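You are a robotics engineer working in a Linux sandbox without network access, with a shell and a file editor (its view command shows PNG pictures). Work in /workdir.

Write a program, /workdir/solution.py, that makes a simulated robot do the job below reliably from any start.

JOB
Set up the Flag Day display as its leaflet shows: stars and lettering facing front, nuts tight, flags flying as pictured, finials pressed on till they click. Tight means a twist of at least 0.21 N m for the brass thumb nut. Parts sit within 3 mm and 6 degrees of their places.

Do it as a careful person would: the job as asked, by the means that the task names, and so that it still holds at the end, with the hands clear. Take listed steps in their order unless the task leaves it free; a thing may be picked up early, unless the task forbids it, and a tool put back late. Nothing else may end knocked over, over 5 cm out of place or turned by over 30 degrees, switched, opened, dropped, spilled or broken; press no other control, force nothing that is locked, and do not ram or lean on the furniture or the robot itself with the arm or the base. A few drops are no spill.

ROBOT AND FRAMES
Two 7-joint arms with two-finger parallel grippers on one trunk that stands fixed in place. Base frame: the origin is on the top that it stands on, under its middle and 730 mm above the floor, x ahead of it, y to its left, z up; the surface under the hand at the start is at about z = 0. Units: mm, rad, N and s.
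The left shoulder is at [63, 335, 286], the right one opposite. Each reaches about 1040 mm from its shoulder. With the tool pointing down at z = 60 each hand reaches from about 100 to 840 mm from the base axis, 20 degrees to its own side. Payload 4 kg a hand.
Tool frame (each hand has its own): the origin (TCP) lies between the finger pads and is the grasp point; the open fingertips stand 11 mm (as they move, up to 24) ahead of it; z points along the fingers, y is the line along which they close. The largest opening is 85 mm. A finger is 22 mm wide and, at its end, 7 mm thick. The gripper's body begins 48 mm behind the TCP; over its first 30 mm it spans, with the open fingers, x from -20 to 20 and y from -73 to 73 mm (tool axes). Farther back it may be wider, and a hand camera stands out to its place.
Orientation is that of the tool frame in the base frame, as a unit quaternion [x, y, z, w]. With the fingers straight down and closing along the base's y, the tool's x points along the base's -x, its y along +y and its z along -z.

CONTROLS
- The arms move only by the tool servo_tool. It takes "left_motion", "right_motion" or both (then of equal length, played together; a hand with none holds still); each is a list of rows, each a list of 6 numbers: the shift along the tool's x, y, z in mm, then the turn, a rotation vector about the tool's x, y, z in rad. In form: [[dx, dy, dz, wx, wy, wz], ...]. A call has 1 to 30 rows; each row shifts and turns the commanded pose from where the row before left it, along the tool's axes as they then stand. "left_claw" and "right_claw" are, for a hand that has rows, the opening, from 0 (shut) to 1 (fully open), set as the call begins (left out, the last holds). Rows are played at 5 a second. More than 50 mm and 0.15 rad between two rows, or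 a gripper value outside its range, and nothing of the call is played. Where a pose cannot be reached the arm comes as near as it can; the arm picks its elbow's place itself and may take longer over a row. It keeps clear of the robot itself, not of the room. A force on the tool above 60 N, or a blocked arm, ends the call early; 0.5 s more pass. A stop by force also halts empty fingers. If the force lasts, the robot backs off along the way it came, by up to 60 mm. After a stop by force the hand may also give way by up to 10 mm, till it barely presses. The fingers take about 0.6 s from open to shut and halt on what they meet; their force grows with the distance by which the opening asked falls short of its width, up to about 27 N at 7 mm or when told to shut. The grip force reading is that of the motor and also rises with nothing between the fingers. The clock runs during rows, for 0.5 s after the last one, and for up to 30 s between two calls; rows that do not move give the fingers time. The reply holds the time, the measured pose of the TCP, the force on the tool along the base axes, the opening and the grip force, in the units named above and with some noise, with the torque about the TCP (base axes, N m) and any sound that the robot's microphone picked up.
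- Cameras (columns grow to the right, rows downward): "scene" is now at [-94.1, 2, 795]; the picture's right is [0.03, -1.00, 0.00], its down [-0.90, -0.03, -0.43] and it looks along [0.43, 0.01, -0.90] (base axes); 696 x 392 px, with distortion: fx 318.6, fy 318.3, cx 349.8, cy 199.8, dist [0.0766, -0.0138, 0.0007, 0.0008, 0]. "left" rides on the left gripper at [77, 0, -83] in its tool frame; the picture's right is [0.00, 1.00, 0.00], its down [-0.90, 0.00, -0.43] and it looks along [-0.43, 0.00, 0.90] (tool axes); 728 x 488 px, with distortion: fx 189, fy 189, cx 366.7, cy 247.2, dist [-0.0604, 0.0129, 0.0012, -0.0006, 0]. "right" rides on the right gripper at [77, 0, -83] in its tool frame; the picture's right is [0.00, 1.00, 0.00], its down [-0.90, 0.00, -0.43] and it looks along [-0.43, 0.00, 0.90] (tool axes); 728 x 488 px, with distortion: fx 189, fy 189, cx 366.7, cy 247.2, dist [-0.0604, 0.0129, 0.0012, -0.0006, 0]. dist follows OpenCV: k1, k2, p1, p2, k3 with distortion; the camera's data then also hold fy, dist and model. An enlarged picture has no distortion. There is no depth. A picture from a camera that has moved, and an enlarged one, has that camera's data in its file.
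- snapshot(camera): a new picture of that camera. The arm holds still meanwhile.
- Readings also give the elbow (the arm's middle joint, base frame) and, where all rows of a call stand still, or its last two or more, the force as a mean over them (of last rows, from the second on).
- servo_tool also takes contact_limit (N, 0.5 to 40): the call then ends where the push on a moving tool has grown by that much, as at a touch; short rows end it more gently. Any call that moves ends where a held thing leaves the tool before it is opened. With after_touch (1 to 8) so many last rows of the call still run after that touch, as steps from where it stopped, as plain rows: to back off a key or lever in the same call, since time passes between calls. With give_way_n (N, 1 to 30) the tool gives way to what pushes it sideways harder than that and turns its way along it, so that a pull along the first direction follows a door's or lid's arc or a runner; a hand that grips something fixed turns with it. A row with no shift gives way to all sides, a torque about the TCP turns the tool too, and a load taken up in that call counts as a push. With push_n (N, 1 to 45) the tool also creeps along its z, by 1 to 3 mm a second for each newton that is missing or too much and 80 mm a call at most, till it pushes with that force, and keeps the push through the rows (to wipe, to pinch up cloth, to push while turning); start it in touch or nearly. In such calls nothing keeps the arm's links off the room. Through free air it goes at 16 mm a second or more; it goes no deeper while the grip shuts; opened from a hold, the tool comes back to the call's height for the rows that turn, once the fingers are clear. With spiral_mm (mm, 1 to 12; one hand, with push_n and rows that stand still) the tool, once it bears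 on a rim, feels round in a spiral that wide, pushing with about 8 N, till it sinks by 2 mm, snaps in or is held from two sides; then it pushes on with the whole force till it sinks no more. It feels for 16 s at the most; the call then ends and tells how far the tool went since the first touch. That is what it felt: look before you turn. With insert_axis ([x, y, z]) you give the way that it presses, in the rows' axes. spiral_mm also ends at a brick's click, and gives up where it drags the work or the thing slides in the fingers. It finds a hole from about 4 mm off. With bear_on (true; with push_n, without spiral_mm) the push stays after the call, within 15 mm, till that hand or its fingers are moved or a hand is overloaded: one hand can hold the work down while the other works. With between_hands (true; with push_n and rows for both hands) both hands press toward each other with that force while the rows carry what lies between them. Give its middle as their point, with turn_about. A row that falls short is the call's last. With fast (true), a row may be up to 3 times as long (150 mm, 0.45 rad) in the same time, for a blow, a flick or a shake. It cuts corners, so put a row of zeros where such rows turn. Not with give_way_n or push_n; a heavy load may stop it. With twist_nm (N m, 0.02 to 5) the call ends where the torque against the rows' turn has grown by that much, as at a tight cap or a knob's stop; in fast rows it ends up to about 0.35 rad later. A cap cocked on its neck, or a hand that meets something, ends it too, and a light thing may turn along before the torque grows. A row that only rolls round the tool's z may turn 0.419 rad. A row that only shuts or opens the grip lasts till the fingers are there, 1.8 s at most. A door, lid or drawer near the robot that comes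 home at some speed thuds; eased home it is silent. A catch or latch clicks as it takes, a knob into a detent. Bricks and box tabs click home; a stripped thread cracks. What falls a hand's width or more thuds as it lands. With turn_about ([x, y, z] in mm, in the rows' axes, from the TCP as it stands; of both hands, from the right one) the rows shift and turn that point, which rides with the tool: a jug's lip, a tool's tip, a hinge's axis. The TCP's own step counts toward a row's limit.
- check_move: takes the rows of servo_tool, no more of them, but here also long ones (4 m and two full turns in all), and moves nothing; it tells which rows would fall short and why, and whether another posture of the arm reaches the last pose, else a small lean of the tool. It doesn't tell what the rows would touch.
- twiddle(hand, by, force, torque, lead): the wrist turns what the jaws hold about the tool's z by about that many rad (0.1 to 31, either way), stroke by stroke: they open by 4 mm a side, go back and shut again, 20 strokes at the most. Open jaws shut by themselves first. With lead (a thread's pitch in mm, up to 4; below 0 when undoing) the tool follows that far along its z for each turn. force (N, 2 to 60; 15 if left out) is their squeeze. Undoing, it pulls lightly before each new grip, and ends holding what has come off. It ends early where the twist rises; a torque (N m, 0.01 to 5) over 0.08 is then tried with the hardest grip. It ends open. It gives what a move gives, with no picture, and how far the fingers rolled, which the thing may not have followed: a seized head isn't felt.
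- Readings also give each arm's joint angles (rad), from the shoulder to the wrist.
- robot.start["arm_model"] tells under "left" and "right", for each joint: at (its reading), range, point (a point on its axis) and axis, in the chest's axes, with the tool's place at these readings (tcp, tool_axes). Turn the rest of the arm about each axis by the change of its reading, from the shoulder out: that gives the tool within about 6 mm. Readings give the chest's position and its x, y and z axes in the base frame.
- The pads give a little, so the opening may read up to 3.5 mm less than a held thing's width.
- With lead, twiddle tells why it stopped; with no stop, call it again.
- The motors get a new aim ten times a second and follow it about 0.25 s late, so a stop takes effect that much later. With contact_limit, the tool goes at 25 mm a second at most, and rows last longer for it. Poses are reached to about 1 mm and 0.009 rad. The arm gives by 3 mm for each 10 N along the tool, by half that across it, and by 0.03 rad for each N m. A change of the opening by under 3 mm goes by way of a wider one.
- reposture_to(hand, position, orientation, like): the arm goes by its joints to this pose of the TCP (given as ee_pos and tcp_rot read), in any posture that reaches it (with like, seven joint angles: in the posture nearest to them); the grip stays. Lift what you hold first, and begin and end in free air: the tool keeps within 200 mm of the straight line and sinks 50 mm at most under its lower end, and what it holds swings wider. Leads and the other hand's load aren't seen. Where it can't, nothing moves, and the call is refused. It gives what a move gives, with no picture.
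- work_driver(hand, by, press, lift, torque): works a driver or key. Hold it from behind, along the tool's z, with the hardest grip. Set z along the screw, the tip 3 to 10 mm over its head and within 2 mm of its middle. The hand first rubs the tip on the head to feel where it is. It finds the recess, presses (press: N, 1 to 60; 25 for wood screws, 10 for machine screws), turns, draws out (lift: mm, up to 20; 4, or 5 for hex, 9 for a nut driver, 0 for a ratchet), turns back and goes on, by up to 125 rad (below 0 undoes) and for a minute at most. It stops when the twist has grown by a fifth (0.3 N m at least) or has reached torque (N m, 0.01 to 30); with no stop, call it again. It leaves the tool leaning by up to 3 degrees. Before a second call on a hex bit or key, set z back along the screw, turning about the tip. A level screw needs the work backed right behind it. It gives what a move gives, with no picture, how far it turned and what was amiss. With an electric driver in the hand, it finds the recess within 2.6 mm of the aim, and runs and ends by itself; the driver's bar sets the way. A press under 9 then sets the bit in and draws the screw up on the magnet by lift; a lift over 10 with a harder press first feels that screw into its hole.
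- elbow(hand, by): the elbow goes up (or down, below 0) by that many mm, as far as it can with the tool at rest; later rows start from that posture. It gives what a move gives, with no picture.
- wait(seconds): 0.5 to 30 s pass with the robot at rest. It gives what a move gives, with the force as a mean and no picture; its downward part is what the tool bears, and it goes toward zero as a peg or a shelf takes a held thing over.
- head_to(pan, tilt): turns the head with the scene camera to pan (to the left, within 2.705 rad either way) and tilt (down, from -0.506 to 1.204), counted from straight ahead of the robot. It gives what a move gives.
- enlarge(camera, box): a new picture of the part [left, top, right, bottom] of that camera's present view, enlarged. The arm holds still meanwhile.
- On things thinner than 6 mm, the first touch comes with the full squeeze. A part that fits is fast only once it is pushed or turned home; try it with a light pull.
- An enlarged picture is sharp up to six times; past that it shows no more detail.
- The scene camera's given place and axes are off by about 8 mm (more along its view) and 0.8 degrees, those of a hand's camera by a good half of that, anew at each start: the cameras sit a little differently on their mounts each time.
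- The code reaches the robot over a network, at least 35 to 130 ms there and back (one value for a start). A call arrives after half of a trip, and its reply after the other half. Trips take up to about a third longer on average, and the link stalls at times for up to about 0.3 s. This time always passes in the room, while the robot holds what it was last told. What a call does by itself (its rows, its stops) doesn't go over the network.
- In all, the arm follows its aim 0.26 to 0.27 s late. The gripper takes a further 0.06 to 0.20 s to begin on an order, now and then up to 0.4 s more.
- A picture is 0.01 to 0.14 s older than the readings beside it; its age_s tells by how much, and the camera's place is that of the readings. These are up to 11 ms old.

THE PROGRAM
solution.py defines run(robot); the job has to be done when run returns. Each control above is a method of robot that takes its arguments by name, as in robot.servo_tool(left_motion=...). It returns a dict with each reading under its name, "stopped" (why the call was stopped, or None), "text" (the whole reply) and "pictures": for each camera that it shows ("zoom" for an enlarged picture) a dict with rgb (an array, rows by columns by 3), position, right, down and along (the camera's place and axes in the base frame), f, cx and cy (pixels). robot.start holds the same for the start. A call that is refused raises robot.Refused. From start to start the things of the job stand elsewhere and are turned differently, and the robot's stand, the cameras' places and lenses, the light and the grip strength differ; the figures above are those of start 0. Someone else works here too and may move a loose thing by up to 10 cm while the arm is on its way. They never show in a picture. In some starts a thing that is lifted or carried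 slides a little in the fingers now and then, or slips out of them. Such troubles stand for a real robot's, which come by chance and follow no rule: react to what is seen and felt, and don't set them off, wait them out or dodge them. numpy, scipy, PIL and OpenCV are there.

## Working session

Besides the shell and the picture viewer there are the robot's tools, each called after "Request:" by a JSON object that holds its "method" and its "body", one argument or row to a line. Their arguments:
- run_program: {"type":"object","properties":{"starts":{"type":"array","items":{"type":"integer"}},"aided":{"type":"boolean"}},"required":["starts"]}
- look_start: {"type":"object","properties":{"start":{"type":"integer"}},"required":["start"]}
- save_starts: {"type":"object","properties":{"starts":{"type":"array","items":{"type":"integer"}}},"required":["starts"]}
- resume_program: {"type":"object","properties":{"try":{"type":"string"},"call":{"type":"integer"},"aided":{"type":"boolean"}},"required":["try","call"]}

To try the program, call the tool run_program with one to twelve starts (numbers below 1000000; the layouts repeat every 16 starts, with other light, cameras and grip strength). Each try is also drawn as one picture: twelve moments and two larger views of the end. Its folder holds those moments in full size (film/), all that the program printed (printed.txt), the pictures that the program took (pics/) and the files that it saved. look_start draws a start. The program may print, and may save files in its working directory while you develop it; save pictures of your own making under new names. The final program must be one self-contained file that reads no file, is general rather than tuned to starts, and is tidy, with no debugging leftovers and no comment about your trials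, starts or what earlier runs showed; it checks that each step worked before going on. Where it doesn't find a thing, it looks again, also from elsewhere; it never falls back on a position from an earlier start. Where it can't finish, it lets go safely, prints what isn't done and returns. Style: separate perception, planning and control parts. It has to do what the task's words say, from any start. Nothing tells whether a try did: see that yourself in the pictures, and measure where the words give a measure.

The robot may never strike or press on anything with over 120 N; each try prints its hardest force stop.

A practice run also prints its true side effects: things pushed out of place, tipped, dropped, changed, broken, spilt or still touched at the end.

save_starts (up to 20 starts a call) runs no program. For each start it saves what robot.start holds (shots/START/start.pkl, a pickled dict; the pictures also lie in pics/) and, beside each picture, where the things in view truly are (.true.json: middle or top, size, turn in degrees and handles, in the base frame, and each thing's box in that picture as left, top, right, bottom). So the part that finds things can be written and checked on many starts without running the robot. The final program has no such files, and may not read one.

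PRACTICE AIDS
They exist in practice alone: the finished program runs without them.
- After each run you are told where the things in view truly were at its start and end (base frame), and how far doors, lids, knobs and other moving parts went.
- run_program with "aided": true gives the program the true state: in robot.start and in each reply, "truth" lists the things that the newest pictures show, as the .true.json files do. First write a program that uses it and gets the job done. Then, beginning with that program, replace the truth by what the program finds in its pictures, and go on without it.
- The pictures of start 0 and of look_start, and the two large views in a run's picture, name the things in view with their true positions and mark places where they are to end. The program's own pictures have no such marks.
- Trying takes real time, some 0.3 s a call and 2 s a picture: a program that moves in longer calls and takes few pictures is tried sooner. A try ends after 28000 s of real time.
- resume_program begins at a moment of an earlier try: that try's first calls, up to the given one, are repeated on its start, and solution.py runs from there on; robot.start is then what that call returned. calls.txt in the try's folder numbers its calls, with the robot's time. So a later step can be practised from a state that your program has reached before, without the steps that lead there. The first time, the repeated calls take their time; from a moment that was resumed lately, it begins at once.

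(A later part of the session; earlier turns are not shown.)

```bash
cd /workdir && sed -n 520,570p src/e_job.py; cat dev/tail.py dev/x1.py; cat src/d_control.py
```

```text
    def do_one_of(self, steps):
        place, room, shape = self.place, self.place.room, steps[0].shape
        checkpoint(place)
        if room.missing(shape, room.things()) and (self.last_spot is not None or not room.known(shape)):
            place.look_again(shape, room.foot.pose[:3, 3] if self.last_spot is None else self.last_spot)
        self.last_spot = None
        if not room.known(shape):
            raise Setback(f"no part for the {steps[0].name} is in sight")
        tolls = {side: 0.0 if hand is place.hand else 0.25 if hand.calibrated else 0.5 for side, hand in place.hands.items()}
        plan = plan_stage([hand.arm for hand in place.hands.values()], tolls, steps, room.known(shape)[:len(steps)], room)
        trace("plan", plan.step.name, plan.arm.side, plan.cost, plan.grip)
        place.take_over(plan.arm.side)
        self.handling = Handling(place, plan.step)
        self.handling.fetch(plan)
        self.handling.seat()
        self.handling.let_go()
        self.handling.inspect()
        self.handling = None

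    def do_all(self):
        if self.foot.thing is None:
            self.persist(self.place.survey)
            self.foot.thing = self.place.room.foot
        for steps in self.stages:
            while todo := [step for step in steps if step.thing is None]:
                self.persist(lambda: self.do_one_of(todo))
        checkpoint(self.place)
        for step in self.stages[-1]:
            self.place.sight_flag(step.base.thing)

    def undone(self):
        return [step.name for steps in self.stages for step in steps if step.thing is None]


def run(robot):
    job = Job(robot)
    try:
        job.do_all()
    except Setback as setback:
        print(f"Stopped, because {setback}. Not done: {', '.join(job.undone()) or 'the last check'}.")
    if job.place.hand and not job.place.hand.load:
        with suppress(Setback):
            job.place.park(job.place.hand)


# ---------------- development only ----------------
import os as _os, pickle as _pickle, time as _time, traceback as _tb, sys as _sys
_LOG = open('log.txt', 'w', buffering=1); _N = [0, 0]; _T0 = _time.time()
def _f(a):
    if isinstance(a, Fit): return 'fit[sup %.2f/%.2f n %d v %s mr %s sd %s]' % (a.support, a.weakest, a.count, np.round(a.values[:3], 2), np.round(a.values[3:6] * 1e3, 1), np.round(a.spread[:3], 2))
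    if isinstance(a, np.ndarray) and a.shape == (4, 4): return '<%.2f %.2f %.2f | %.2f %.2f %.2f>' % (*a[:3, 3], *(Rotation.from_matrix(a[:3, :3]).as_euler('xyz') / DEG))
    if isinstance(a, np.ndarray): return str(np.round(a, 2).tolist())
    if isinstance(a, (float, np.floating)): return '%.2f' % a
    return str(a)
def trace(*a, show=None):
    tag = ''
    if show:
        v, shape, pose = show; im = v.rgb.copy()
        pts, n, h = visible_edges(shape, inverse(v.pose) @ pose, v)
        for u, hh in zip(v.project(carry(pose, pts)), h): cv2.circle(im, (int(u[0] * 16), int(u[1] * 16)), 12, (255, 255, 0) if hh else (0, 255, 0), -1, cv2.LINE_AA, 4)
        _N[1] += 1; tag = ' @o%03d' % _N[1]; cv2.imwrite('o%03d.jpg' % _N[1], im[:, :, ::-1], [1, 90])
    _LOG.write('* ' + ' '.join(_f(x) for x in a) + tag + '\n')
def true_state(job, step):
    t = job.link.readings.get('truth'); key = step.shape.name.split()[0]
    if t:
        for x in (t['things'] if isinstance(t, dict) else t):
            if key in x['name'] and ('flag' in x['name']) == ('flag' in step.shape.name or key == 'plaque') and np.linalg.norm(np.array(x['centre']) - step.goal()[:3, 3]) < 140: _LOG.write('  truth %s\n' % {k: v for k, v in x.items() if k != 'box'})
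_SHAPES = {s.name: s for s in [FOOT, PLINTH, ARCH, NUT, FINIAL, LEAFLET, PLAQUE, *FLAGS.values()]}
_SHAPES['in holder'] = PLAQUE_IN_HOLDER; _JOB = []
_init = Job.__init__
def _init2(self, robot): _init(self, robot); _JOB[:] = [self]
Job.__init__ = _init2
def _name(s): return s and next(k for k, v in _SHAPES.items() if v is s)
def _state(job):
    P = job.place; steps = [job.foot] + [s for st in job.stages for s in st]; T = P.room.things()
    ix = lambda t: T.index(t) if t in T else None
    return dict(things=[(t.shape.name, t.pose, t.certainty, _name(t.outline)) for t in T], steps={s.name: ix(s.thing) for s in steps},
                room={k: [ix(t) for t in getattr(P.room, k)] for k in ('leaflets', 'loose', 'mounted')},
                stands=[(b.pose, b.half) for b in P.room.stands], limit=P.room.right_limit, hand=P.hand.side, wood=P.head.camera.wood,
                hands={s: (h.stated_mount, h.mount, h.calibrated, h.camera.wood, h.load and h.load.name, h.in_hand, h.aim) for s, h in P.hands.items()},
                readings={k: v for k, v in P.link.readings.items() if k != 'pictures'}, start=P.link.robot.first, last=job.last_spot,
                source=job.handling and job.handling.source and job.handling.source.pose)
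def checkpoint(place, step=None, **extra):
    _pickle.dump((_state(_JOB[0]), step and step.name, extra), open('state_%d.pkl' % _N[0], 'wb')); _LOG.write('# checkpoint %d\n' % _N[0])
def _restore(robot, path):
    S, stepname, extra = _pickle.load(open(path, 'rb')); now = robot.start; robot.start = robot.first = S['start']
    job = Job(robot); P = job.place; P.link.readings.update(S['readings']); P.link.readings.update({k: v for k, v in now.items() if k != 'pictures'})
    T = [Thing(_SHAPES[t[0]], t[1], t[2], _SHAPES.get(t[3]) if len(t) > 3 else None) for t in S['things']]; P.room.foot = T[0]
    for k, v in S['room'].items(): setattr(P.room, k, [T[i] for i in v])
    steps = {s.name: s for s in [job.foot] + [s for st in job.stages for s in st]}
    for n, i in S['steps'].items(): steps[n].thing = None if i is None else T[i]
    for b in S['stands']: P.room.add_stand(Box(*b))
    P.room.right_limit = S['limit']; P.hand = P.hands[S['hand']]; P.head.camera.wood = S['wood']; job.last_spot = S.get('last')
    for s, (sm, m, c, w, l, ih, aim) in S['hands'].items():
        h = P.hands[s]; h.aim = aim; h.stated_mount, h.mount, h.calibrated, h.camera.wood, h.load, h.in_hand = sm, m, c, w, l and _SHAPES[l], ih
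    if stepname:
        H = job.handling = Handling(P, steps[stepname]); H.like = extra.get('like'); H.way_out = H.goal()[:3, 2]
        if S.get('source') is not None: H.source = Thing(H.shape, S['source'])
    return job
def _short(l):
    for a, b in (('np.float64', ''), (" hand): the force on the tool changed by as much as was asked; the commanded pose now lies on the row's line, as far along as the tool got", ') TOUCH'), ('stopped=stopped in ', ''), ("'camera': ", ''), ("'contact_limit'", 'lim'), ("'right_claw'", 'claw'), ("'left_claw'", 'claw'), (', ', ' '), ('[0.0 0.0 0.0]', '0')): l = l.replace(a, b)
    return l
class _Spy:
    def __init__(s, r): s.r, s.start, s.first, s.Refused = r, r.start, r.start, r.Refused
    def __getattr__(s, name):
        def call(**k):
            side = k.get('hand') or ('left' if 'left_motion' in k else 'right'); rows = k.get(side + '_motion')
            a = {x: (round(y, 2) if isinstance(y, float) else y) for x, y in k.items() if 'motion' not in x and x not in ('position', 'orientation', 'like', 'hand')}
            try: r = getattr(s.r, name)(**k)
            except s.Refused as e: _LOG.write('REFUSED %s %s %s\n' % (name, k, e)); raise
            _N[0] += 1; line = '%d %s %s' % (_N[0], name[:5], a or '')
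            if rows: line += ' %dr%s' % (len(rows), _f(np.sum(rows, axis=0)[:3]))
            if side + '_ee_pos' in r and name not in ('head_to',):
                line += ' %s t%.0f p%s F%s w%s g%.0f' % (side[0], r['clock'], r[side + '_ee_pos'], r[side + '_force'], r[side + '_gripper_width'], r[side + '_grasp_force'])
                if 'like' in k: line += ' dq%.2f' % np.abs(np.array(k['like']) - r[side + '_joint angles']).max()
                known = tuple(x + ':' for x in r)
                line += ' ' + ' | '.join(l for l in r['text'].split('\n') if l.strip() and not l.startswith(known))
                line += ''.join(' %s=%s' % (x, r[x]) for x in r if r[x] is not None and 'joints allow' not in x and not x.startswith('stopped in') and x not in ('text', 'pictures', 'clock', 'truth') and not x.startswith(('left_', 'right_', 'chest', 'head ')))
            _LOG.write(_short(line) + '\n'); return r
        return call
_look = Hand.look
def _keep(self, *a, **k):
    v = _look(self, *a, **k)
    _pickle.dump(dict(png=cv2.imencode('.png', v.rgb)[1], pose=v.pose, f=v.f, centre=v.centre, wood=v.wood, tool=v.tool, opening=self.opening, in_hand=self.in_hand,
                      screens=[(type(b).__name__, b.pose, b.half) for b in v.screens]), open('v%d.pkl' % _N[0], 'wb')); return v
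Hand.look = _keep
_run = run
def run(robot):
    spy = _Spy(robot)
    try:
        if RESUME:
            _N[0] = int(RESUME.split('_')[-1][:-4]); experiment(_restore(spy, RESUME))
        else: _run(spy)
    except Exception: _LOG.write(_tb.format_exc()); print(_tb.format_exc()[-600:])
    _LOG.write('END real %.0f s\n' % (_time.time() - _T0))
def experiment(job):
    if job.handling: H = job.handling; H.measure_grip(); H.insert(); H.let_go(); H.inspect(); job.handling = None
    job.do_all()
RESUME = None
def experiment(job):
    job.stages[2][:] = [s for s in job.stages[2] if s.thing]
    job.do_all()


# ======================================================================================
# Control
# ======================================================================================

STILL = [0.0] * 6


class Link:
    """Calls the robot and keeps its newest readings."""

    def __init__(self, robot):
        self.robot, self.readings = robot, dict(robot.start)
        self.clicks = 0

    def call(self, control, **arguments):
        try:
            reply = getattr(self.robot, control)(**arguments)
        except self.robot.Refused as refusal:
            raise Setback(f"{control} was refused: {refusal}") from refusal
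        self.readings.update(reply)
        self.clicks += any(sound in str(reply.get("heard")) for sound in ("snap", "click"))
        return reply


def stated_pose(picture):
    return from_axes(picture["position"], (picture["right"], picture["down"], picture["along"]))


class Camera:
    def __init__(self, link, name):
        self.link, self.name = link, name
        self.first = link.readings["pictures"][name]
        self.wood = None

    def take(self, pose, points):
        """A picture, enlarged so that it just holds the points if any are given; pose is where the camera is."""
        if points is None:
            return self.link.call("snapshot", camera=self.name)["pictures"][self.name]
        local = carry(inverse(pose), points)
        rays = np.c_[np.clip(local[:, :2] / np.maximum(local[:, 2:], 1.0), -2, 2), np.ones(len(local))]
        lens = np.array([[self.first["f"], 0, self.first["cx"]], [0, self.first["fy"], self.first["cy"]], [0, 0, 1]])
        pixels = cv2.projectPoints(rays, np.zeros(3), np.zeros(3), lens, np.asarray(self.first["dist"], float))[0][:, 0]
        size = np.array(self.first["rgb"].shape[1::-1])
        low, high = np.clip(pixels.min(axis=0), 0, size), np.clip(pixels.max(axis=0), 0, size)
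        span = size * np.clip(((high - low) / size).max(), 1 / 6, 1)
        corner = np.clip((low + high - span) / 2, 0, size - span)
        return self.link.call("enlarge", camera=self.name, box=[int(n) for n in (*corner, *(corner + span))])["pictures"]["zoom"]

    def view(self, picture, pose):
        view = View(picture, pose)
        if self.wood is None:
            self.wood = wood_colour(view)
        view.wood = self.wood
        return view


class Head:
    def __init__(self, link):
        self.link, self.camera = link, Camera(link, "scene")

    def look(self, pan):
        self.link.call("head_to", pan=float(pan), tilt=1.05)
        picture = self.camera.take(None, None)
        return self.camera.view(picture, stated_pose(picture))


def rows_through(poses):
    """Rows of servo_tool that lead from the first pose through the others."""
    steps = [inverse(a) @ b for a, b in zip(poses, poses[1:])]
    return [[float(value) for value in (*step[:3, 3], *rotation_vector(step))] for step in steps]


def rows_between(start, goal, pace):
    """Rows for the straight way between two poses, at most pace mm each."""
    count = int(np.ceil(max(distance(start, goal) / pace, angle_between(start, goal) / 0.12, 1e-3)))
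    return rows_through([blend(start, goal, share) for share in np.linspace(0, 1, count + 1)])


def rolling_rows(angle, sink=0.0, pace=0.41):
    """Rows that roll the tool about its z while it goes along it."""
    count = max(1, int(np.ceil(abs(angle) / pace)))
    return [[0.0, 0.0, float(sink / count), 0.0, 0.0, float(angle / count)]] * count


class Hand:
    """One arm with its gripper and its camera."""

    def __init__(self, link, side):
        self.link, self.side, self.camera = link, side, Camera(link, side)
        self.arm = Arm(side, link.readings["arm_model"][side], from_axes(link.readings["chest position"], link.readings["chest axes"]))
        self.stated_mount = inverse(self.arm.forward(self.posture[None])[0][0]) @ stated_pose(self.camera.first)
        self.mount, self.calibrated = self.stated_mount, False
        self.aim = self.tool                        # the commanded pose, which rows are counted from
        self.load, self.in_hand = None, None        # the shape that is held, and its pose in the tool frame

    def reading(self, name):
        return np.array(self.link.readings[f"{self.side}_{name}"], float)

    @property
    def tool(self):
        return frame(self.reading("ee_pos"), Rotation.from_quat(self.reading("tcp_rot")).as_matrix())

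    @property
    def posture(self):
        return self.reading("joint angles")

    @property
    def opening(self):
        return float(self.reading("gripper_width"))

    @property
    def held(self):
        return self.tool @ self.in_hand

    def bulk(self):
        return carried_bulk(self.load, self.in_hand, self.opening) if self.load else hand_balls(self.opening)

    def rightmost(self):
        """The least y of the arm and its hand."""
        centres, radii = self.arm.link_balls(self.posture[None])
        bulk = self.bulk()
        return min((centres[0, :, 1] - radii).min(), (carry(self.tool, bulk[:, :3])[:, 1] - bulk[:, 3]).min())

    def look(self, points=None, screens=()):
        """A view of the points. The picture's axes tell the tool's turn more finely than its reading does."""
        picture = self.camera.take(self.tool @ self.mount, points)
        tool = frame(self.reading("ee_pos"), (stated_pose(picture) @ inverse(self.stated_mount))[:3, :3])
        view = self.camera.view(picture, tool @ self.mount)
        view.tool, view.screens = tool, [box.moved(tool) for box in hand_boxes(self.opening)] + list(screens)
        return view

    def sees(self, points, across):
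        """Whether the camera has the points in a near and free view that is not edge-on to the plane with that normal."""
        camera = self.tool @ self.mount
        local = carry(inverse(camera), points)
        inside = (np.abs(local[:, :2]) < local[:, 2:] * (1.3, 0.9)).all() and local[:, 2].max() < 380
        hidden = any(box.moved(self.tool).hides(camera[:3, 3], points).any() for box in hand_boxes(self.opening))
        return inside and not hidden and abs(unit(camera[:3, 3] - points.mean(axis=0)) @ across) > 0.4

    def play(self, rows, opening=None, **options):
        """Plays rows and keeps track of the commanded pose. Returns the reply."""
        if opening is not None:
            options[f"{self.side}_claw"] = float(np.clip(opening / FULL_OPENING, 0, 1))
        reply = self.link.call("servo_tool", **{f"{self.side}_motion": rows}, **options)
        line = [self.aim]
        for row in rows:
            line += [line[-1] @ nudge(np.multiply(row, share)) for share in np.linspace(0.1, 1, 10)]
        if "push_n" in options or "give_way_n" in options or "twist_nm" in options and reply["stopped"]:
            self.aim = self.tool
        elif reply["stopped"]:
            self.aim = min(line, key=lambda pose: distance(pose, self.tool) + 100 * angle_between(pose, self.tool))
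        else:
            self.aim = line[-1]
        if reply["stopped"] and not options.keys() & {"contact_limit", "push_n", "twist_nm"}:
            raise Setback(f"the {self.side} arm was stopped: {reply['stopped']}")
        return reply

    def glide(self, goal, pace=30.0, opening=None):
        """Goes straight to the pose."""
        rows = rows_between(self.aim, goal, pace) + [STILL]
        for first in range(0, len(rows), 30):
            self.play(rows[first:first + 30], opening)
        if distance(self.tool, goal) > 12:
            raise Setback(f"the {self.side} arm fell short of its goal")

    def feel_towards(self, goal, force, pace=5.0, **options):
        """Goes straight towards the pose till it is there or meets that force. Returns the reply."""
        rows = rows_between(self.aim, goal, max(pace, distance(self.aim, goal) / 28))
        return self.play(rows + [STILL], contact_limit=force, **options)

    def move_by(self, way, pace=12.0):
        self.glide(frame(way) @ self.aim, pace)

    def swing(self, posture):
        tool = self.arm.forward(posture[None])[0][0]
        reply = self.link.call("reposture_to", hand=self.side, position=tool[:3, 3].tolist(), like=posture.tolist(),
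                               orientation=Rotation.from_matrix(tool[:3, :3]).as_quat().tolist())
        self.aim = tool
        if reply["stopped"] or distance(self.tool, tool) > 12:
            self.aim = self.tool
            raise Setback(f"the {self.side} arm did not get across: {reply['stopped']}")

    def travel(self, goal, posture, boxes):
        """Takes the tool, with what it holds, around the boxes to the pose."""
        if np.abs(posture - self.posture).max() < 0.12 and distance(self.tool, goal) < 25:
            return self.glide(goal)
        route = plan_route(self.arm, self.tool, self.posture, goal, posture, self.bulk(), boxes)
        out = self.arm.forward(route[:1])[0][0]
        if distance(self.tool, out) > 5:
            self.glide(out)
        for stop in route[1:]:
            self.swing(stop)
        if distance(self.aim, goal) > 2:
            self.glide(goal)

    def set_fingers(self, opening):
        if abs(opening - self.opening) > 1.5:
            self.play([STILL] * 2, opening)

    def squeeze(self):
        self.play([STILL] * 3, 0.0)

    def holds(self, width):
        return width - 4.5 < self.opening < width + 2.5
```

```bash
cd /workdir && cat src/c_planning.py
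```

```text
# ======================================================================================
# Planning
# ======================================================================================

class Setback(Exception):
    """An attempt went wrong in a way that another attempt may mend."""


@dataclass(eq=False)
class Thing:
    shape: Shape
    pose: np.ndarray
    certainty: float = 0.0      # the score of the best picture of it
    outline: Shape = None       # what shows of it, if that is less than its shape

    def way_out(self):
        """The shift that frees it: along its own z if it stands in or on something, else off the table."""
        return 40 * self.pose[:3, 2] if upright(self.pose) and self.pose[2, 3] > 2 else 14 * Z

    def boxes(self):
        return [box.moved(self.pose) for box in self.shape.boxes]


class Arm:
    """One arm's kinematics. Postures come in arrays, one row of seven joint angles each."""
    LOWEST = np.array([-2.8, -1.2, -2.8, 0.3, -2.6, 0.2, -2.9])
    HIGHEST = np.array([2.8, 2.0, 2.8, 2.47, 2.6, 1.98, 2.9])
    SWIVELS = (0.0, -0.6, 0.6, -1.2, 1.2)

    def __init__(self, side, model, chest):
        self.side, self.zero = side, np.array(model["at"])
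        self.points = carry(chest, model["point"])
        self.axes = unit(np.array(model["axis"]) @ chest[:3, :3].T)
        self.tool = chest @ from_axes(model["tcp"], model["tool_axes"])
        self.spin = np.sign(self.axes[0, 2])
        self.parked = np.array([self.spin * (0.7 if side == "left" else 0.0), -0.25, 0.0, 1.5, 0.0, 1.89, 0.0])

    def forward(self, postures):
        """The tool's poses, and the points and directions of the joints' axes."""
        motion = np.tile(np.eye(4), (len(postures), 1, 1))
        points, axes = [], []
        for point, axis, angle in zip(self.points, self.axes, (postures - self.zero).T):
            points.append(motion[:, :3, :3] @ point + motion[:, :3, 3])
            axes.append(motion[:, :3, :3] @ axis)
            step = np.tile(np.eye(4), (len(postures), 1, 1))
            step[:, :3, :3] = Rotation.from_rotvec(angle[:, None] * axis).as_matrix()
            step[:, :3, 3] = point - step[:, :3, :3] @ point
            motion = motion @ step
        return motion @ self.tool, np.stack(points, axis=1), np.stack(axes, axis=1)

    def solve(self, tools, swivel):
        """Postures that reach the poses with the third joint at swivel, and their strain (infinite if out of reach)."""
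        wrists = tools[:, :3, 3] - WRIST_BACK * tools[:, :3, 2] - self.points[1]
        postures = np.tile([0.0, 0.4, 0.0, 1.6, 0.0, 1.1, 0.0], (len(tools), 1))
        postures[:, 0], postures[:, 2] = self.spin * np.arctan2(wrists[:, 1], wrists[:, 0]), swivel
        free, open_ = [0, 1, 3, 4, 5], np.arange(len(tools))
        for _ in range(18):
            now, points, axes = self.forward(postures[open_])
            goal, pointing = tools[open_], now[:, None, :3, 2]
            miss = np.c_[(goal[:, :3, 3] - now[:, :3, 3]) / 300, goal[:, :3, 2] - now[:, :3, 2]]
            slopes = np.concatenate([np.cross(axes, now[:, None, :3, 3] - points) / 300, np.cross(axes, pointing)], axis=2)[:, free]
            step = np.linalg.solve(slopes @ slopes.transpose(0, 2, 1) + 2e-3 * np.eye(5), slopes @ miss[:, :, None])[:, :, 0]
            postures[np.ix_(open_, free)] += step / np.maximum(1, np.abs(step).max(axis=1, keepdims=True) / 0.5)
            open_ = open_[np.abs(miss).max(axis=1) > 3e-3]
            if not len(open_):
                break
        now, _, axes = self.forward(postures)
        x_now, x_goal = now[:, :3, 0], tools[:, :3, 0]
        postures[:, 6] = np.arctan2((np.cross(x_now, x_goal) * axes[:, 6]).sum(axis=1), (x_now * x_goal).sum(axis=1))
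        slack = np.minimum(postures - self.LOWEST, self.HIGHEST - postures)
        strain = 0.4 * (np.clip(1 - slack / 0.3, 0, 1) ** 2).sum(axis=1) + 0.15 * np.abs(swivel)
        strain[(slack < 0).any(axis=1)] = np.inf
        strain[open_] = np.inf
        return postures, strain

    def joints(self, postures):
        """Shoulder, elbow, wrist and flange."""
        tools, points, _ = self.forward(postures)
        return points[:, 1], points[:, 3], points[:, 5], tools[:, :3, 3] - 175 * tools[:, :3, 2]

    def link_balls(self, postures):
        shoulder, elbow, wrist, flange = self.joints(postures)
        links = ((shoulder, elbow, 7), (elbow, wrist, 6), (wrist, flange, 3))
        centres = [start + share * (end - start) for start, end, count in links for share in np.arange(1, count + 1) / count]
        return np.stack(centres[2:], axis=1), np.array([50] * 4 + [62] + [46] * 5 + [54] + [42] * 3, float)

    def boxes(self, posture):
        shoulder, elbow, wrist, flange = (point[0] for point in self.joints(posture[None]))
        tool = self.forward(posture[None])[0][0]
        return [Box.along(shoulder * (1, 1, 0), shoulder, 55), Box.along(shoulder, elbow, 58), Box.along(elbow, wrist, 52),
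                Box.along(wrist, flange, 48), Box.spanning((-58, 104), (-73, 73), (-190, 24)).moved(tool)]


def crowding(centres, radii, margins, boxes):
    """For each row of balls, how far they intrude on their margins around the boxes; infinite where they would touch."""
    cost, middles = np.zeros(len(centres)), centres.mean(axis=1)
    nearby = (np.linalg.norm(centres - middles[:, None], axis=2) + radii + margins).max(axis=1)
    for box in boxes:
        rows = np.flatnonzero((box.gaps(middles) < nearby) & np.isfinite(cost))
        gaps = box.gaps(centres[rows]) - radii
        cost[rows] += np.where(gaps.min(axis=1) < 0.3, np.inf, np.maximum(1 - (gaps / margins).min(axis=1), 0) ** 2)
    return cost


def hand_crowding(tools, bulk, boxes, extra=0.0):
    """The crowding of balls that ride with the tool: those near the fingertips need the least margin."""
    margins = np.clip(4 + 0.1 * (20 - bulk[:, 2]), 4, 30) + extra
    return crowding(carry_each(tools, bulk[:, :3]), bulk[:, 3], margins, boxes)


def arm_crowding(arm, postures, boxes):
    centres, radii = arm.link_balls(postures)
    return crowding(centres, radii, np.full(len(radii), 45.0), boxes)


def rate(arm, strokes, bulk, boxes):
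    """The cost of each stroke (a few tool poses that are passed in one posture), and the posture for its last pose."""
    count, length = strokes.shape[:2]
    cost = hand_crowding(strokes.reshape(-1, 4, 4), bulk, boxes).reshape(count, length).max(axis=1)
    best, chosen = np.full(count, np.inf), np.zeros((count, 7))
    for swivel in Arm.SWIVELS:
        rows = np.flatnonzero(np.isfinite(cost) & (best > 0.15 * abs(swivel) + 0.05))
        if len(rows):
            postures, strain = arm.solve(strokes[rows].reshape(-1, 4, 4), swivel)
            valid = np.isfinite(strain)
            strain[valid] += arm_crowding(arm, postures[valid], boxes)
            strain, postures = strain.reshape(-1, length).max(axis=1), postures.reshape(-1, length, 7)
            strain[np.ptp(postures, axis=1).max(axis=1) > 1.5] = np.inf
            better = strain < best[rows]
            best[rows[better]], chosen[rows[better]] = strain[better], postures[better, -1]
    return cost + best, chosen


# ---- Grips ----

@dataclass(eq=False)
class Grip:
    tool: np.ndarray        # the tool's pose in the part's frame
    cost: float


def grip_at(tips, azimuth, tilt, width, cost=0.0):
    """A grip with the fingertips at that point of the part, turned about its z and tilted about the closing line."""
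    tool = shift(*tips) @ turn(azimuth * Z) @ TOOL_DOWN @ turn(tilt * DEG * Y) @ shift(z=-fingertip(width))
    return Grip(tool, cost + 0.25 * (tilt / 30) ** 2)


def corner_drop(tilt):
    """How far below the middle of a tilted fingertip its corner lies."""
    return 9.0 * abs(np.sin(tilt * DEG))


def plinth_grips():
    return [grip_at((x, 0, 2 + corner_drop(tilt)), azimuth, tilt, 58, (x / 80) ** 2)
            for x, azimuth, tilt in product((-75, -60, -40, -20, 0, 20, 40, 60, 75), (0, np.pi), (-30, -15, 0, 15, 30))]


def arch_grips():
    return [grip_at((x, 0, z), azimuth, tilt, 54, (x / 50) ** 2 + (z - 22) / 60)
            for x, z, azimuth, tilt in product((-25, 0, 25), (22, 36), (0, np.pi), (-40, -25, -12, 0, 12, 25, 40))]


def nut_grips():
    return [grip_at((0, 0, 3), 0, 0, 28)]


def plaque_grips():
    return [grip_at((x, 0, z), azimuth, tilt, 6, (x / 60) ** 2 + (z - 22) / 40)
            for x, z, azimuth, tilt in product((-38, -30, 30, 38), (26, 30, 34), (0, np.pi), range(-40, 41, 10))]


def flag_grips(shape):
    """At the top of the staff: with the fingers on both sides of the banner, or in its plane and above it."""
    top = STAFF_LENGTH[shape.colour]
    astride = [grip_at((0, 0, top - depth), azimuth, tilt, 8, 0.02 * (24 - depth) + 0.03 * azimuth)
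               for depth, azimuth, tilt in product((24, 17, 11), (0, np.pi), range(-44, 45, 11))]
    above = [grip_at((0, y, top - 13 + corner_drop(tilt)), azimuth, tilt, 8, 0.15 + 0.02 * abs(y))
             for y, azimuth, tilt in product((-4, 0, 4), (np.pi / 2, -np.pi / 2), range(-45, 46, 15))]
    return astride + above


def finial_grips():
    return [grip_at((x, 0, z + corner_drop(tilt)), 0, tilt, 16, 0.03 * abs(x) + 0.03 * (z - 3))
            for x, z, tilt in product((-3, 0, 3), (3, 9), range(-45, 46, 15))]


def likes_of(shape, pose):
    """The poses in which a thing of that shape looks and works the same."""
    count = {FINIAL: 24, NUT: 12, PLINTH: 2}.get(shape, 1)
    angles = np.linspace(0, 2 * np.pi, count, endpoint=False)
    return np.array([pose @ turn(angle * Z) for angle in angles])


@dataclass(eq=False)
class Reach:
    """A way to get at a part: its pose (one of its likes) and the posture in which the hand hovers over it."""
    part: np.ndarray
    hover: np.ndarray
    posture: np.ndarray
    cost: float


def best_reaches(arm, grips, parts, way, bulk, boxes):
    """For each grip the best of the part's poses; way(tool) is the shift from there to where the hand hovers."""
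    tools = [part @ grip for grip in grips for part in parts]
    strokes = np.array([[frame(share * way(tool)) @ tool for share in (0.0, 0.3, 1.0)] for tool in tools])
    cost, postures = rate(arm, strokes, bulk, boxes)
    cost = cost + 0.03 * np.abs(postures[:, 6])
    rows = np.arange(len(grips)) * len(parts) + cost.reshape(len(grips), -1).argmin(axis=1)
    return [Reach(parts[row % len(parts)], strokes[row, -1], postures[row], cost[row]) for row in rows]


def best_viewpoint(arm, target, span, bulk, boxes, azimuth=None, across=None):
    """A pose, with its posture and cost, from which the hand's camera sees the target from about that far.
    azimuth is the preferred turn of the hand; across is the normal of a plane that is not to be seen edge-on."""
    asides = (0.0,) if across is None else (0.0, -0.8, 0.8)
    options = list(product(np.arange(12) * 30 * DEG, (0, -20 * DEG, 20 * DEG, -40 * DEG, 40 * DEG), (1.0, 0.8), asides))
    tools = np.array([frame(target) @ turn(yaw * Z) @ TOOL_DOWN @ turn(tilt * Y) @ shift(-55, aside * share * span, 83 - share * span)
                      for yaw, tilt, share, aside in options])
    yaw, tilt, share, _ = np.transpose(options)
    eyes = carry_each(tools, np.array([CAMERA_AT]))[:, 0]
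    rows = np.arange(len(tools)) if across is None else np.flatnonzero(np.abs(unit(eyes - target) @ across) > 0.55)
    cost, postures = rate(arm, tools[rows, None], bulk + (0, 0, 0, 12), boxes)
    cost += (tilt ** 2 + 1 - share)[rows] + (0.1 * np.abs(postures[:, 6]) if azimuth is None else 1 - np.cos(yaw[rows] - azimuth))
    if across is not None:
        cost += 0.3 * (eyes[rows, 0] > target[0])
    best = cost.argmin()
    return tools[rows[best]], postures[best], cost[best]


# ---- Routes ----

def near_upper_arm(arm, postures, tools, bulk):
    """Infinite for the postures in which something that rides with the tool comes near the arm's own upper link."""
    shoulder, elbow = (point[:, None] for point in arm.joints(postures)[:2])
    centres, link = carry_each(tools, bulk[:, :3]) - shoulder, elbow - shoulder
    shares = np.clip((centres * link).sum(axis=2) / (link * link).sum(axis=2), 0, 1)
    gaps = np.linalg.norm(centres - shares[..., None] * link, axis=2) - bulk[:, 3]
    return np.where(gaps.min(axis=1) < 75, np.inf, 0.0)


def swing_costs(arm, starts, ends, bulk, boxes, samples=32):
    """The cost of going by the joints from each start posture to its end posture."""
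    postures = np.linspace(starts, ends, samples, axis=1).reshape(-1, 7)
    tools = arm.forward(postures)[0]
    cost = 2 * hand_crowding(tools, bulk + (0, 0, 0, 5), boxes, extra=22.0) + arm_crowding(arm, postures, boxes)
    cost += near_upper_arm(arm, postures, tools, bulk)
    cost, places = cost.reshape(-1, samples), tools[:, :3, 3].reshape(-1, samples, 3)
    lean = np.arccos(np.clip(-tools[:, 2, 2], -1, 1)).reshape(-1, samples)
    line = np.linspace(places[:, 0], places[:, -1], samples, axis=1)
    astray = (places[:, :, 2].min(axis=1) < line[:, :, 2].min(axis=1) - 40) | (np.linalg.norm(places - line, axis=2).max(axis=1) > 170)
    return np.where(astray, np.inf, cost.max(axis=1) + cost.mean(axis=1) + 0.5 * np.maximum(lean - 0.8, 0).max(axis=1))


def exits(arm, tool, posture, bulk, boxes):
    """Postures out in the open that straight moves from the tool's pose lead to, and the cost of each move."""
    slants = [unit(np.array([np.cos(a), np.sin(a), 0.5])) for a in np.arange(8) * 45 * DEG]
    ways, lengths = np.array([Z, -tool[:3, 2]] + slants), np.arange(0, 301, 10.0)
    tools = np.array([frame(length * way) @ tool for way in ways for length in lengths])
    postures, strain = arm.solve(tools, posture[2])
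    cost = hand_crowding(tools, bulk, boxes) + arm_crowding(arm, postures, boxes)
    cost[~np.isfinite(strain) | (np.abs(postures - posture).max(axis=1) > 1.5)] = np.inf
    cost, postures = cost.reshape(len(ways), -1), postures.reshape(len(ways), -1, 7)
    cost[:, 0], postures[:, 0] = 0.0, posture
    cost = np.maximum.accumulate(cost, axis=1) + lengths / 1000
    stops = [0, 3, 6, 10, 14, 19, 24, 30]
    others, toll = postures[1:, stops[1:]].reshape(-1, 7), cost[1:, stops[1:]].ravel() + 0.15
    best = np.argsort(toll + swing_costs(arm, others, others, bulk, boxes, samples=1))[:3]
    postures, cost = np.vstack([postures[0, stops], others[best]]), np.append(cost[0, stops], toll[best])
    return postures[np.isfinite(cost)], cost[np.isfinite(cost)]


def plan_route(arm, start, start_posture, goal, goal_posture, bulk, boxes):
    """Straight out, across by the joints (if that is better, by way of a further posture) and straight in.
    Returns the postures between these legs."""
    def table(starts, ends):
        pairs = np.array(list(product(starts, ends)))
        return swing_costs(arm, pairs[:, 0], pairs[:, 1], bulk, boxes).reshape(len(starts), len(ends))

    outs, out_cost = exits(arm, start, start_posture, bulk, boxes)
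    ins, in_cost = exits(arm, goal, goal_posture, bulk, boxes)
    direct = out_cost[:, None] + table(outs, ins) + in_cost
    i, j = np.unravel_index(direct.argmin(), direct.shape)
    best, route = direct[i, j], [outs[i], ins[j]]
    if best > 0.9:
        random = np.random.default_rng(0)
        vias = outs[-1] + random.uniform(size=(400, 1)) * (ins[-1] - outs[-1]) + (0, -0.2, 0, 0, 0, 0, 0)
        vias = np.clip(vias + random.normal(size=vias.shape) * (0.25, 0.25, 0, 0.3, 0.2, 0.2, 0.8), Arm.LOWEST, Arm.HIGHEST)
        vias = vias[swing_costs(arm, vias, vias, bulk, boxes, samples=1) < 0.2][:30]
        if len(vias):
            first, second = out_cost[:, None] + table(outs, vias), in_cost[:, None] + table(ins, vias)
            total = first.min(axis=0) + second.min(axis=0) + 0.3
            k = total.argmin()
            if total[k] < best:
                best, route = total[k], [outs[first[:, k].argmin()], vias[k], ins[second[:, k].argmin()]]
    if not np.isfinite(best):
        raise Setback(f"no clear route for the {arm.side} arm")
    return np.array(route)


# ---- The steps of the leaflet ----

HOVER = 55.0        # how high over a loose part the hand stops to look


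@dataclass(eq=False)
class Step:
    name: str
    shape: Shape
    base: "Step"            # the step of the part that this one goes on
    seat: np.ndarray        # where the part ends, in the frame of that part
    entry: float = 0.0      # how far it slides along its z to get there
    grips: list = None
    width: float = 0.0      # of the part between the fingers
    play: float = 12.0      # by how much more the fingers open around it
    thing: Thing = None     # the part, once it is in place

    def goal(self):
        return self.base.thing.pose @ self.seat if self.base else self.seat


def banner_set(colour, lean):
    """The inner banners are set a little towards the back, so that a finger fits between each and the next staff."""
    return 0.0 if colour == "red" else 2 * DEG * (-1 if lean < 0 else 1)


def leaflet_steps():
    """The foot's step, and the others in the leaflet's order; the steps of one list may be taken in any order."""
    ear_top = FOOT_TOP + PLINTH_HEIGHT + EAR_HEIGHT
    foot = Step("foot", FOOT, None, None)
    plinth = Step("plinth", PLINTH, foot, shift(0, STUD_Y, FOOT_TOP), STUD_TOP - FOOT_TOP, plinth_grips(), 58)
    arch = Step("arch", ARCH, foot, shift(0, STUD_Y, ear_top - EAR_HEIGHT), STUD_TOP - ear_top + EAR_HEIGHT, arch_grips(), 54)
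    nuts = [Step(f"{side} nut", NUT, foot, shift(x, STUD_Y, ear_top), STUD_TOP - ear_top, nut_grips(), 28)
            for side, x in (("left", -STUD_X), ("right", STUD_X))]
    plaque = Step("plaque", PLAQUE, foot, shift(0, SLOT_Y, FOOT_TOP - SLOT_DEPTH), SLOT_DEPTH, plaque_grips(), 6)
    flags = [Step(f"{'' if lean == 0 else 'right ' if lean > 0 else 'left '}{colour} flag", FLAGS[colour], arch,
                  socket_mouth(lean, y) @ shift(z=-SOCKET_DEPTH) @ turn(banner_set(colour, lean) * Z), SOCKET_DEPTH,
                  flag_grips(FLAGS[colour]), 8, 14) for colour, lean, y in SOCKETS]
    finials = [Step(f"finial of the {flag.name}", FINIAL, flag, shift(z=STAFF_LENGTH[flag.shape.colour] - FINIAL_SOCKET),
                    FINIAL_SOCKET, finial_grips(), 16) for flag in reversed(flags)]
    return foot, [[plinth], [arch], nuts, [plaque], flags[:1], flags[1:3], flags[3:], finials]


class Room:
    """What is known of the table: the foot, the loose and the mounted parts, and what else is in the way."""

    def __init__(self, columns, right_limit):
        self.foot, self.leaflets, self.loose, self.mounted = None, [], [], []
        self.stands = list(columns)         # boxes that stay put
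        self.right_limit = right_limit      # the arms keep to the left of this y, for the wall's sake

    def things(self):
        return ([self.foot] if self.foot else []) + self.leaflets + self.loose + self.mounted

    def boxes(self, without=None):
        far = (-2000, 2000)
        boxes = TRUNK + self.stands + [Box.spanning(far, far, (-500, -2)), Box.spanning(far, (-2000, self.right_limit), far)]
        if self.foot is None:
            return boxes + [Box.spanning((120, 900), far, (0, 200)), Box.spanning((610, 900), far, (0, 270))]
        boxes.append(Box.spanning((60, 900), (self.foot.pose[1, 3] + 520, 2000), (0, 80)))
        return boxes + [box for thing in self.things() if thing is not without for box in thing.boxes()]

    def known(self, shape):
        """The loose things of that shape, the surest first."""
        return sorted((thing for thing in self.loose if thing.shape is shape), key=lambda thing: -thing.certainty)

    @staticmethod
    def missing(shape, things):
        """Whether the kit has more parts of that shape than these things hold."""
        return sum(thing.shape is shape for thing in things) < KIT[shape]

    def add_stand(self, box):
        self.stands = [stand for stand in self.stands if distance(stand.pose, box.pose) > 40] + [box]

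    def move_foot(self, pose):
        """Takes a new measure of the foot; what is mounted on it goes along."""
        motion = pose @ inverse(self.foot.pose)
        for thing in [self.foot] + self.mounted:
            thing.pose = motion @ thing.pose


@dataclass(eq=False)
class Plan:
    arm: Arm
    step: Step
    thing: Thing
    grip: np.ndarray
    pick: Reach
    cost: float


def pick_reaches(arm, step, grips, thing, boxes):
    """Parts that stand in something are approached along their own z, the others along the fingers."""
    def way(tool):
        return HOVER * (unit(thing.way_out()) if np.linalg.norm(thing.way_out()) > 20 else -tool[:3, 2])

    return best_reaches(arm, grips, likes_of(step.shape, thing.pose), way, hand_balls(step.width + step.play), boxes)


def seat_reaches(arm, step, grips, boxes):
    """The part hovers over the mouth of its seat, where the hand's camera should see its lower end."""
    way = (step.entry + 20) * step.goal()[:3, 2]
    reaches = best_reaches(arm, grips, likes_of(step.shape, step.goal()), lambda tool: way, hand_balls(step.width), boxes)
    lower_end = step.goal()[:3, 3] + way + np.outer((0, 10), unit(way))
    for reach in reaches:
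        if np.isfinite(reach.cost) and any(box.hides(carry(reach.hover, CAMERA_AT), lower_end).any() for box in boxes):
            reach.cost += 0.6
    return reaches


class HoleSearch:
    """Where to try next for a hole that should lie at (0, 0), given where it was not."""

    def __init__(self):
        self.spots = np.array(list(product(np.arange(-5, 5.01, 0.2), repeat=2)))
        far = np.linalg.norm(self.spots, axis=1)
        self.belief, self.errors = (1 + (far / 1.2) ** 2) ** -2.5, []
        self.aim = np.zeros(2)

    def missed_at(self, spot):
        self.belief *= 1 - 0.9 * np.exp(-(np.linalg.norm(self.spots - spot, axis=1) / 0.8) ** 4)
        self.errors.append(spot - self.aim)
        side = int(np.sqrt(len(self.spots)))
        best = self.spots[cv2.GaussianBlur(self.belief.reshape(side, side), (0, 0), 2.5).argmax()]
        self.aim = best - np.clip(np.sum(self.errors, axis=0) / (len(self.errors) + 1), -1.5, 1.5)


def plan_stage(arms, tolls, steps, things, room):
    """Shares out the things among steps that take the same kind of part, and plans the first of these steps.
    tolls tells for each arm what it costs to bring it into play."""
    grips = steps[0].grips
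    tools, plans = [grip.tool for grip in grips], {}
    for arm, other in zip(arms, reversed(arms)):
        parked = other.boxes(other.parked)
        seats = [seat_reaches(arm, step, tools, room.boxes() + parked) for step in steps]
        picks = [pick_reaches(arm, steps[0], tools, thing, room.boxes(without=thing) + parked) for thing in things]
        for (i, step), (j, thing) in product(enumerate(steps), enumerate(things)):
            costs = [grip.cost + pick.cost + seat.cost for grip, pick, seat in zip(grips, picks[j], seats[i])]
            best = int(np.argmin(costs))
            plan = Plan(arm, step, thing, tools[best], picks[j][best], costs[best] + tolls[arm.side])
            plans[i, j] = min(plan, plans.get((i, j), plan), key=lambda option: option.cost)
    table = np.array([[min(plans[i, j].cost, 100.0) for j in range(len(things))] for i in range(len(steps))])
    chosen = [plans[pair] for pair in zip(*linear_sum_assignment(table)) if np.isfinite(plans[pair].cost)]
    if not chosen:
        raise Setback(f"no way to take a part for the {steps[0].name} and seat it")
    return min(chosen, key=lambda plan: tolls[plan.arm.side])


def free_roll(arm, posture, bulk, boxes):
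    """How far the hand can roll back (below zero) and forth about its z from that posture.
    The elbow swivels along with a roll, to the side that spares the last joint."""
    ends = []
    for sense in (-1, 1):
        rolls = sense * np.arange(0, max(2.7 + sense * posture[6], 0.1), 0.1)
        tools = arm.forward(posture[None])[0][0] @ np.array([turn(roll * Z) for roll in rolls])
        one, other = (arm.solve(tools, posture[2] + side * 0.5 * rolls)[0] for side in (-1, 1))
        postures = np.where(np.abs(one[:, 6:]) < np.abs(other[:, 6:]), one, other)
        blocked = np.flatnonzero((hand_crowding(tools, bulk, boxes) > 0.35) | (arm_crowding(arm, postures, boxes) > 0.6))
        ends.append(rolls[max(blocked[0] - 1, 0)] if len(blocked) else rolls[-1])
    return ends


def carried_bulk(shape, in_hand, opening):
    held = shape.balls.copy()
    held[:, :3] = carry(in_hand, held[:, :3])
    return np.vstack([hand_balls(opening), held])
```

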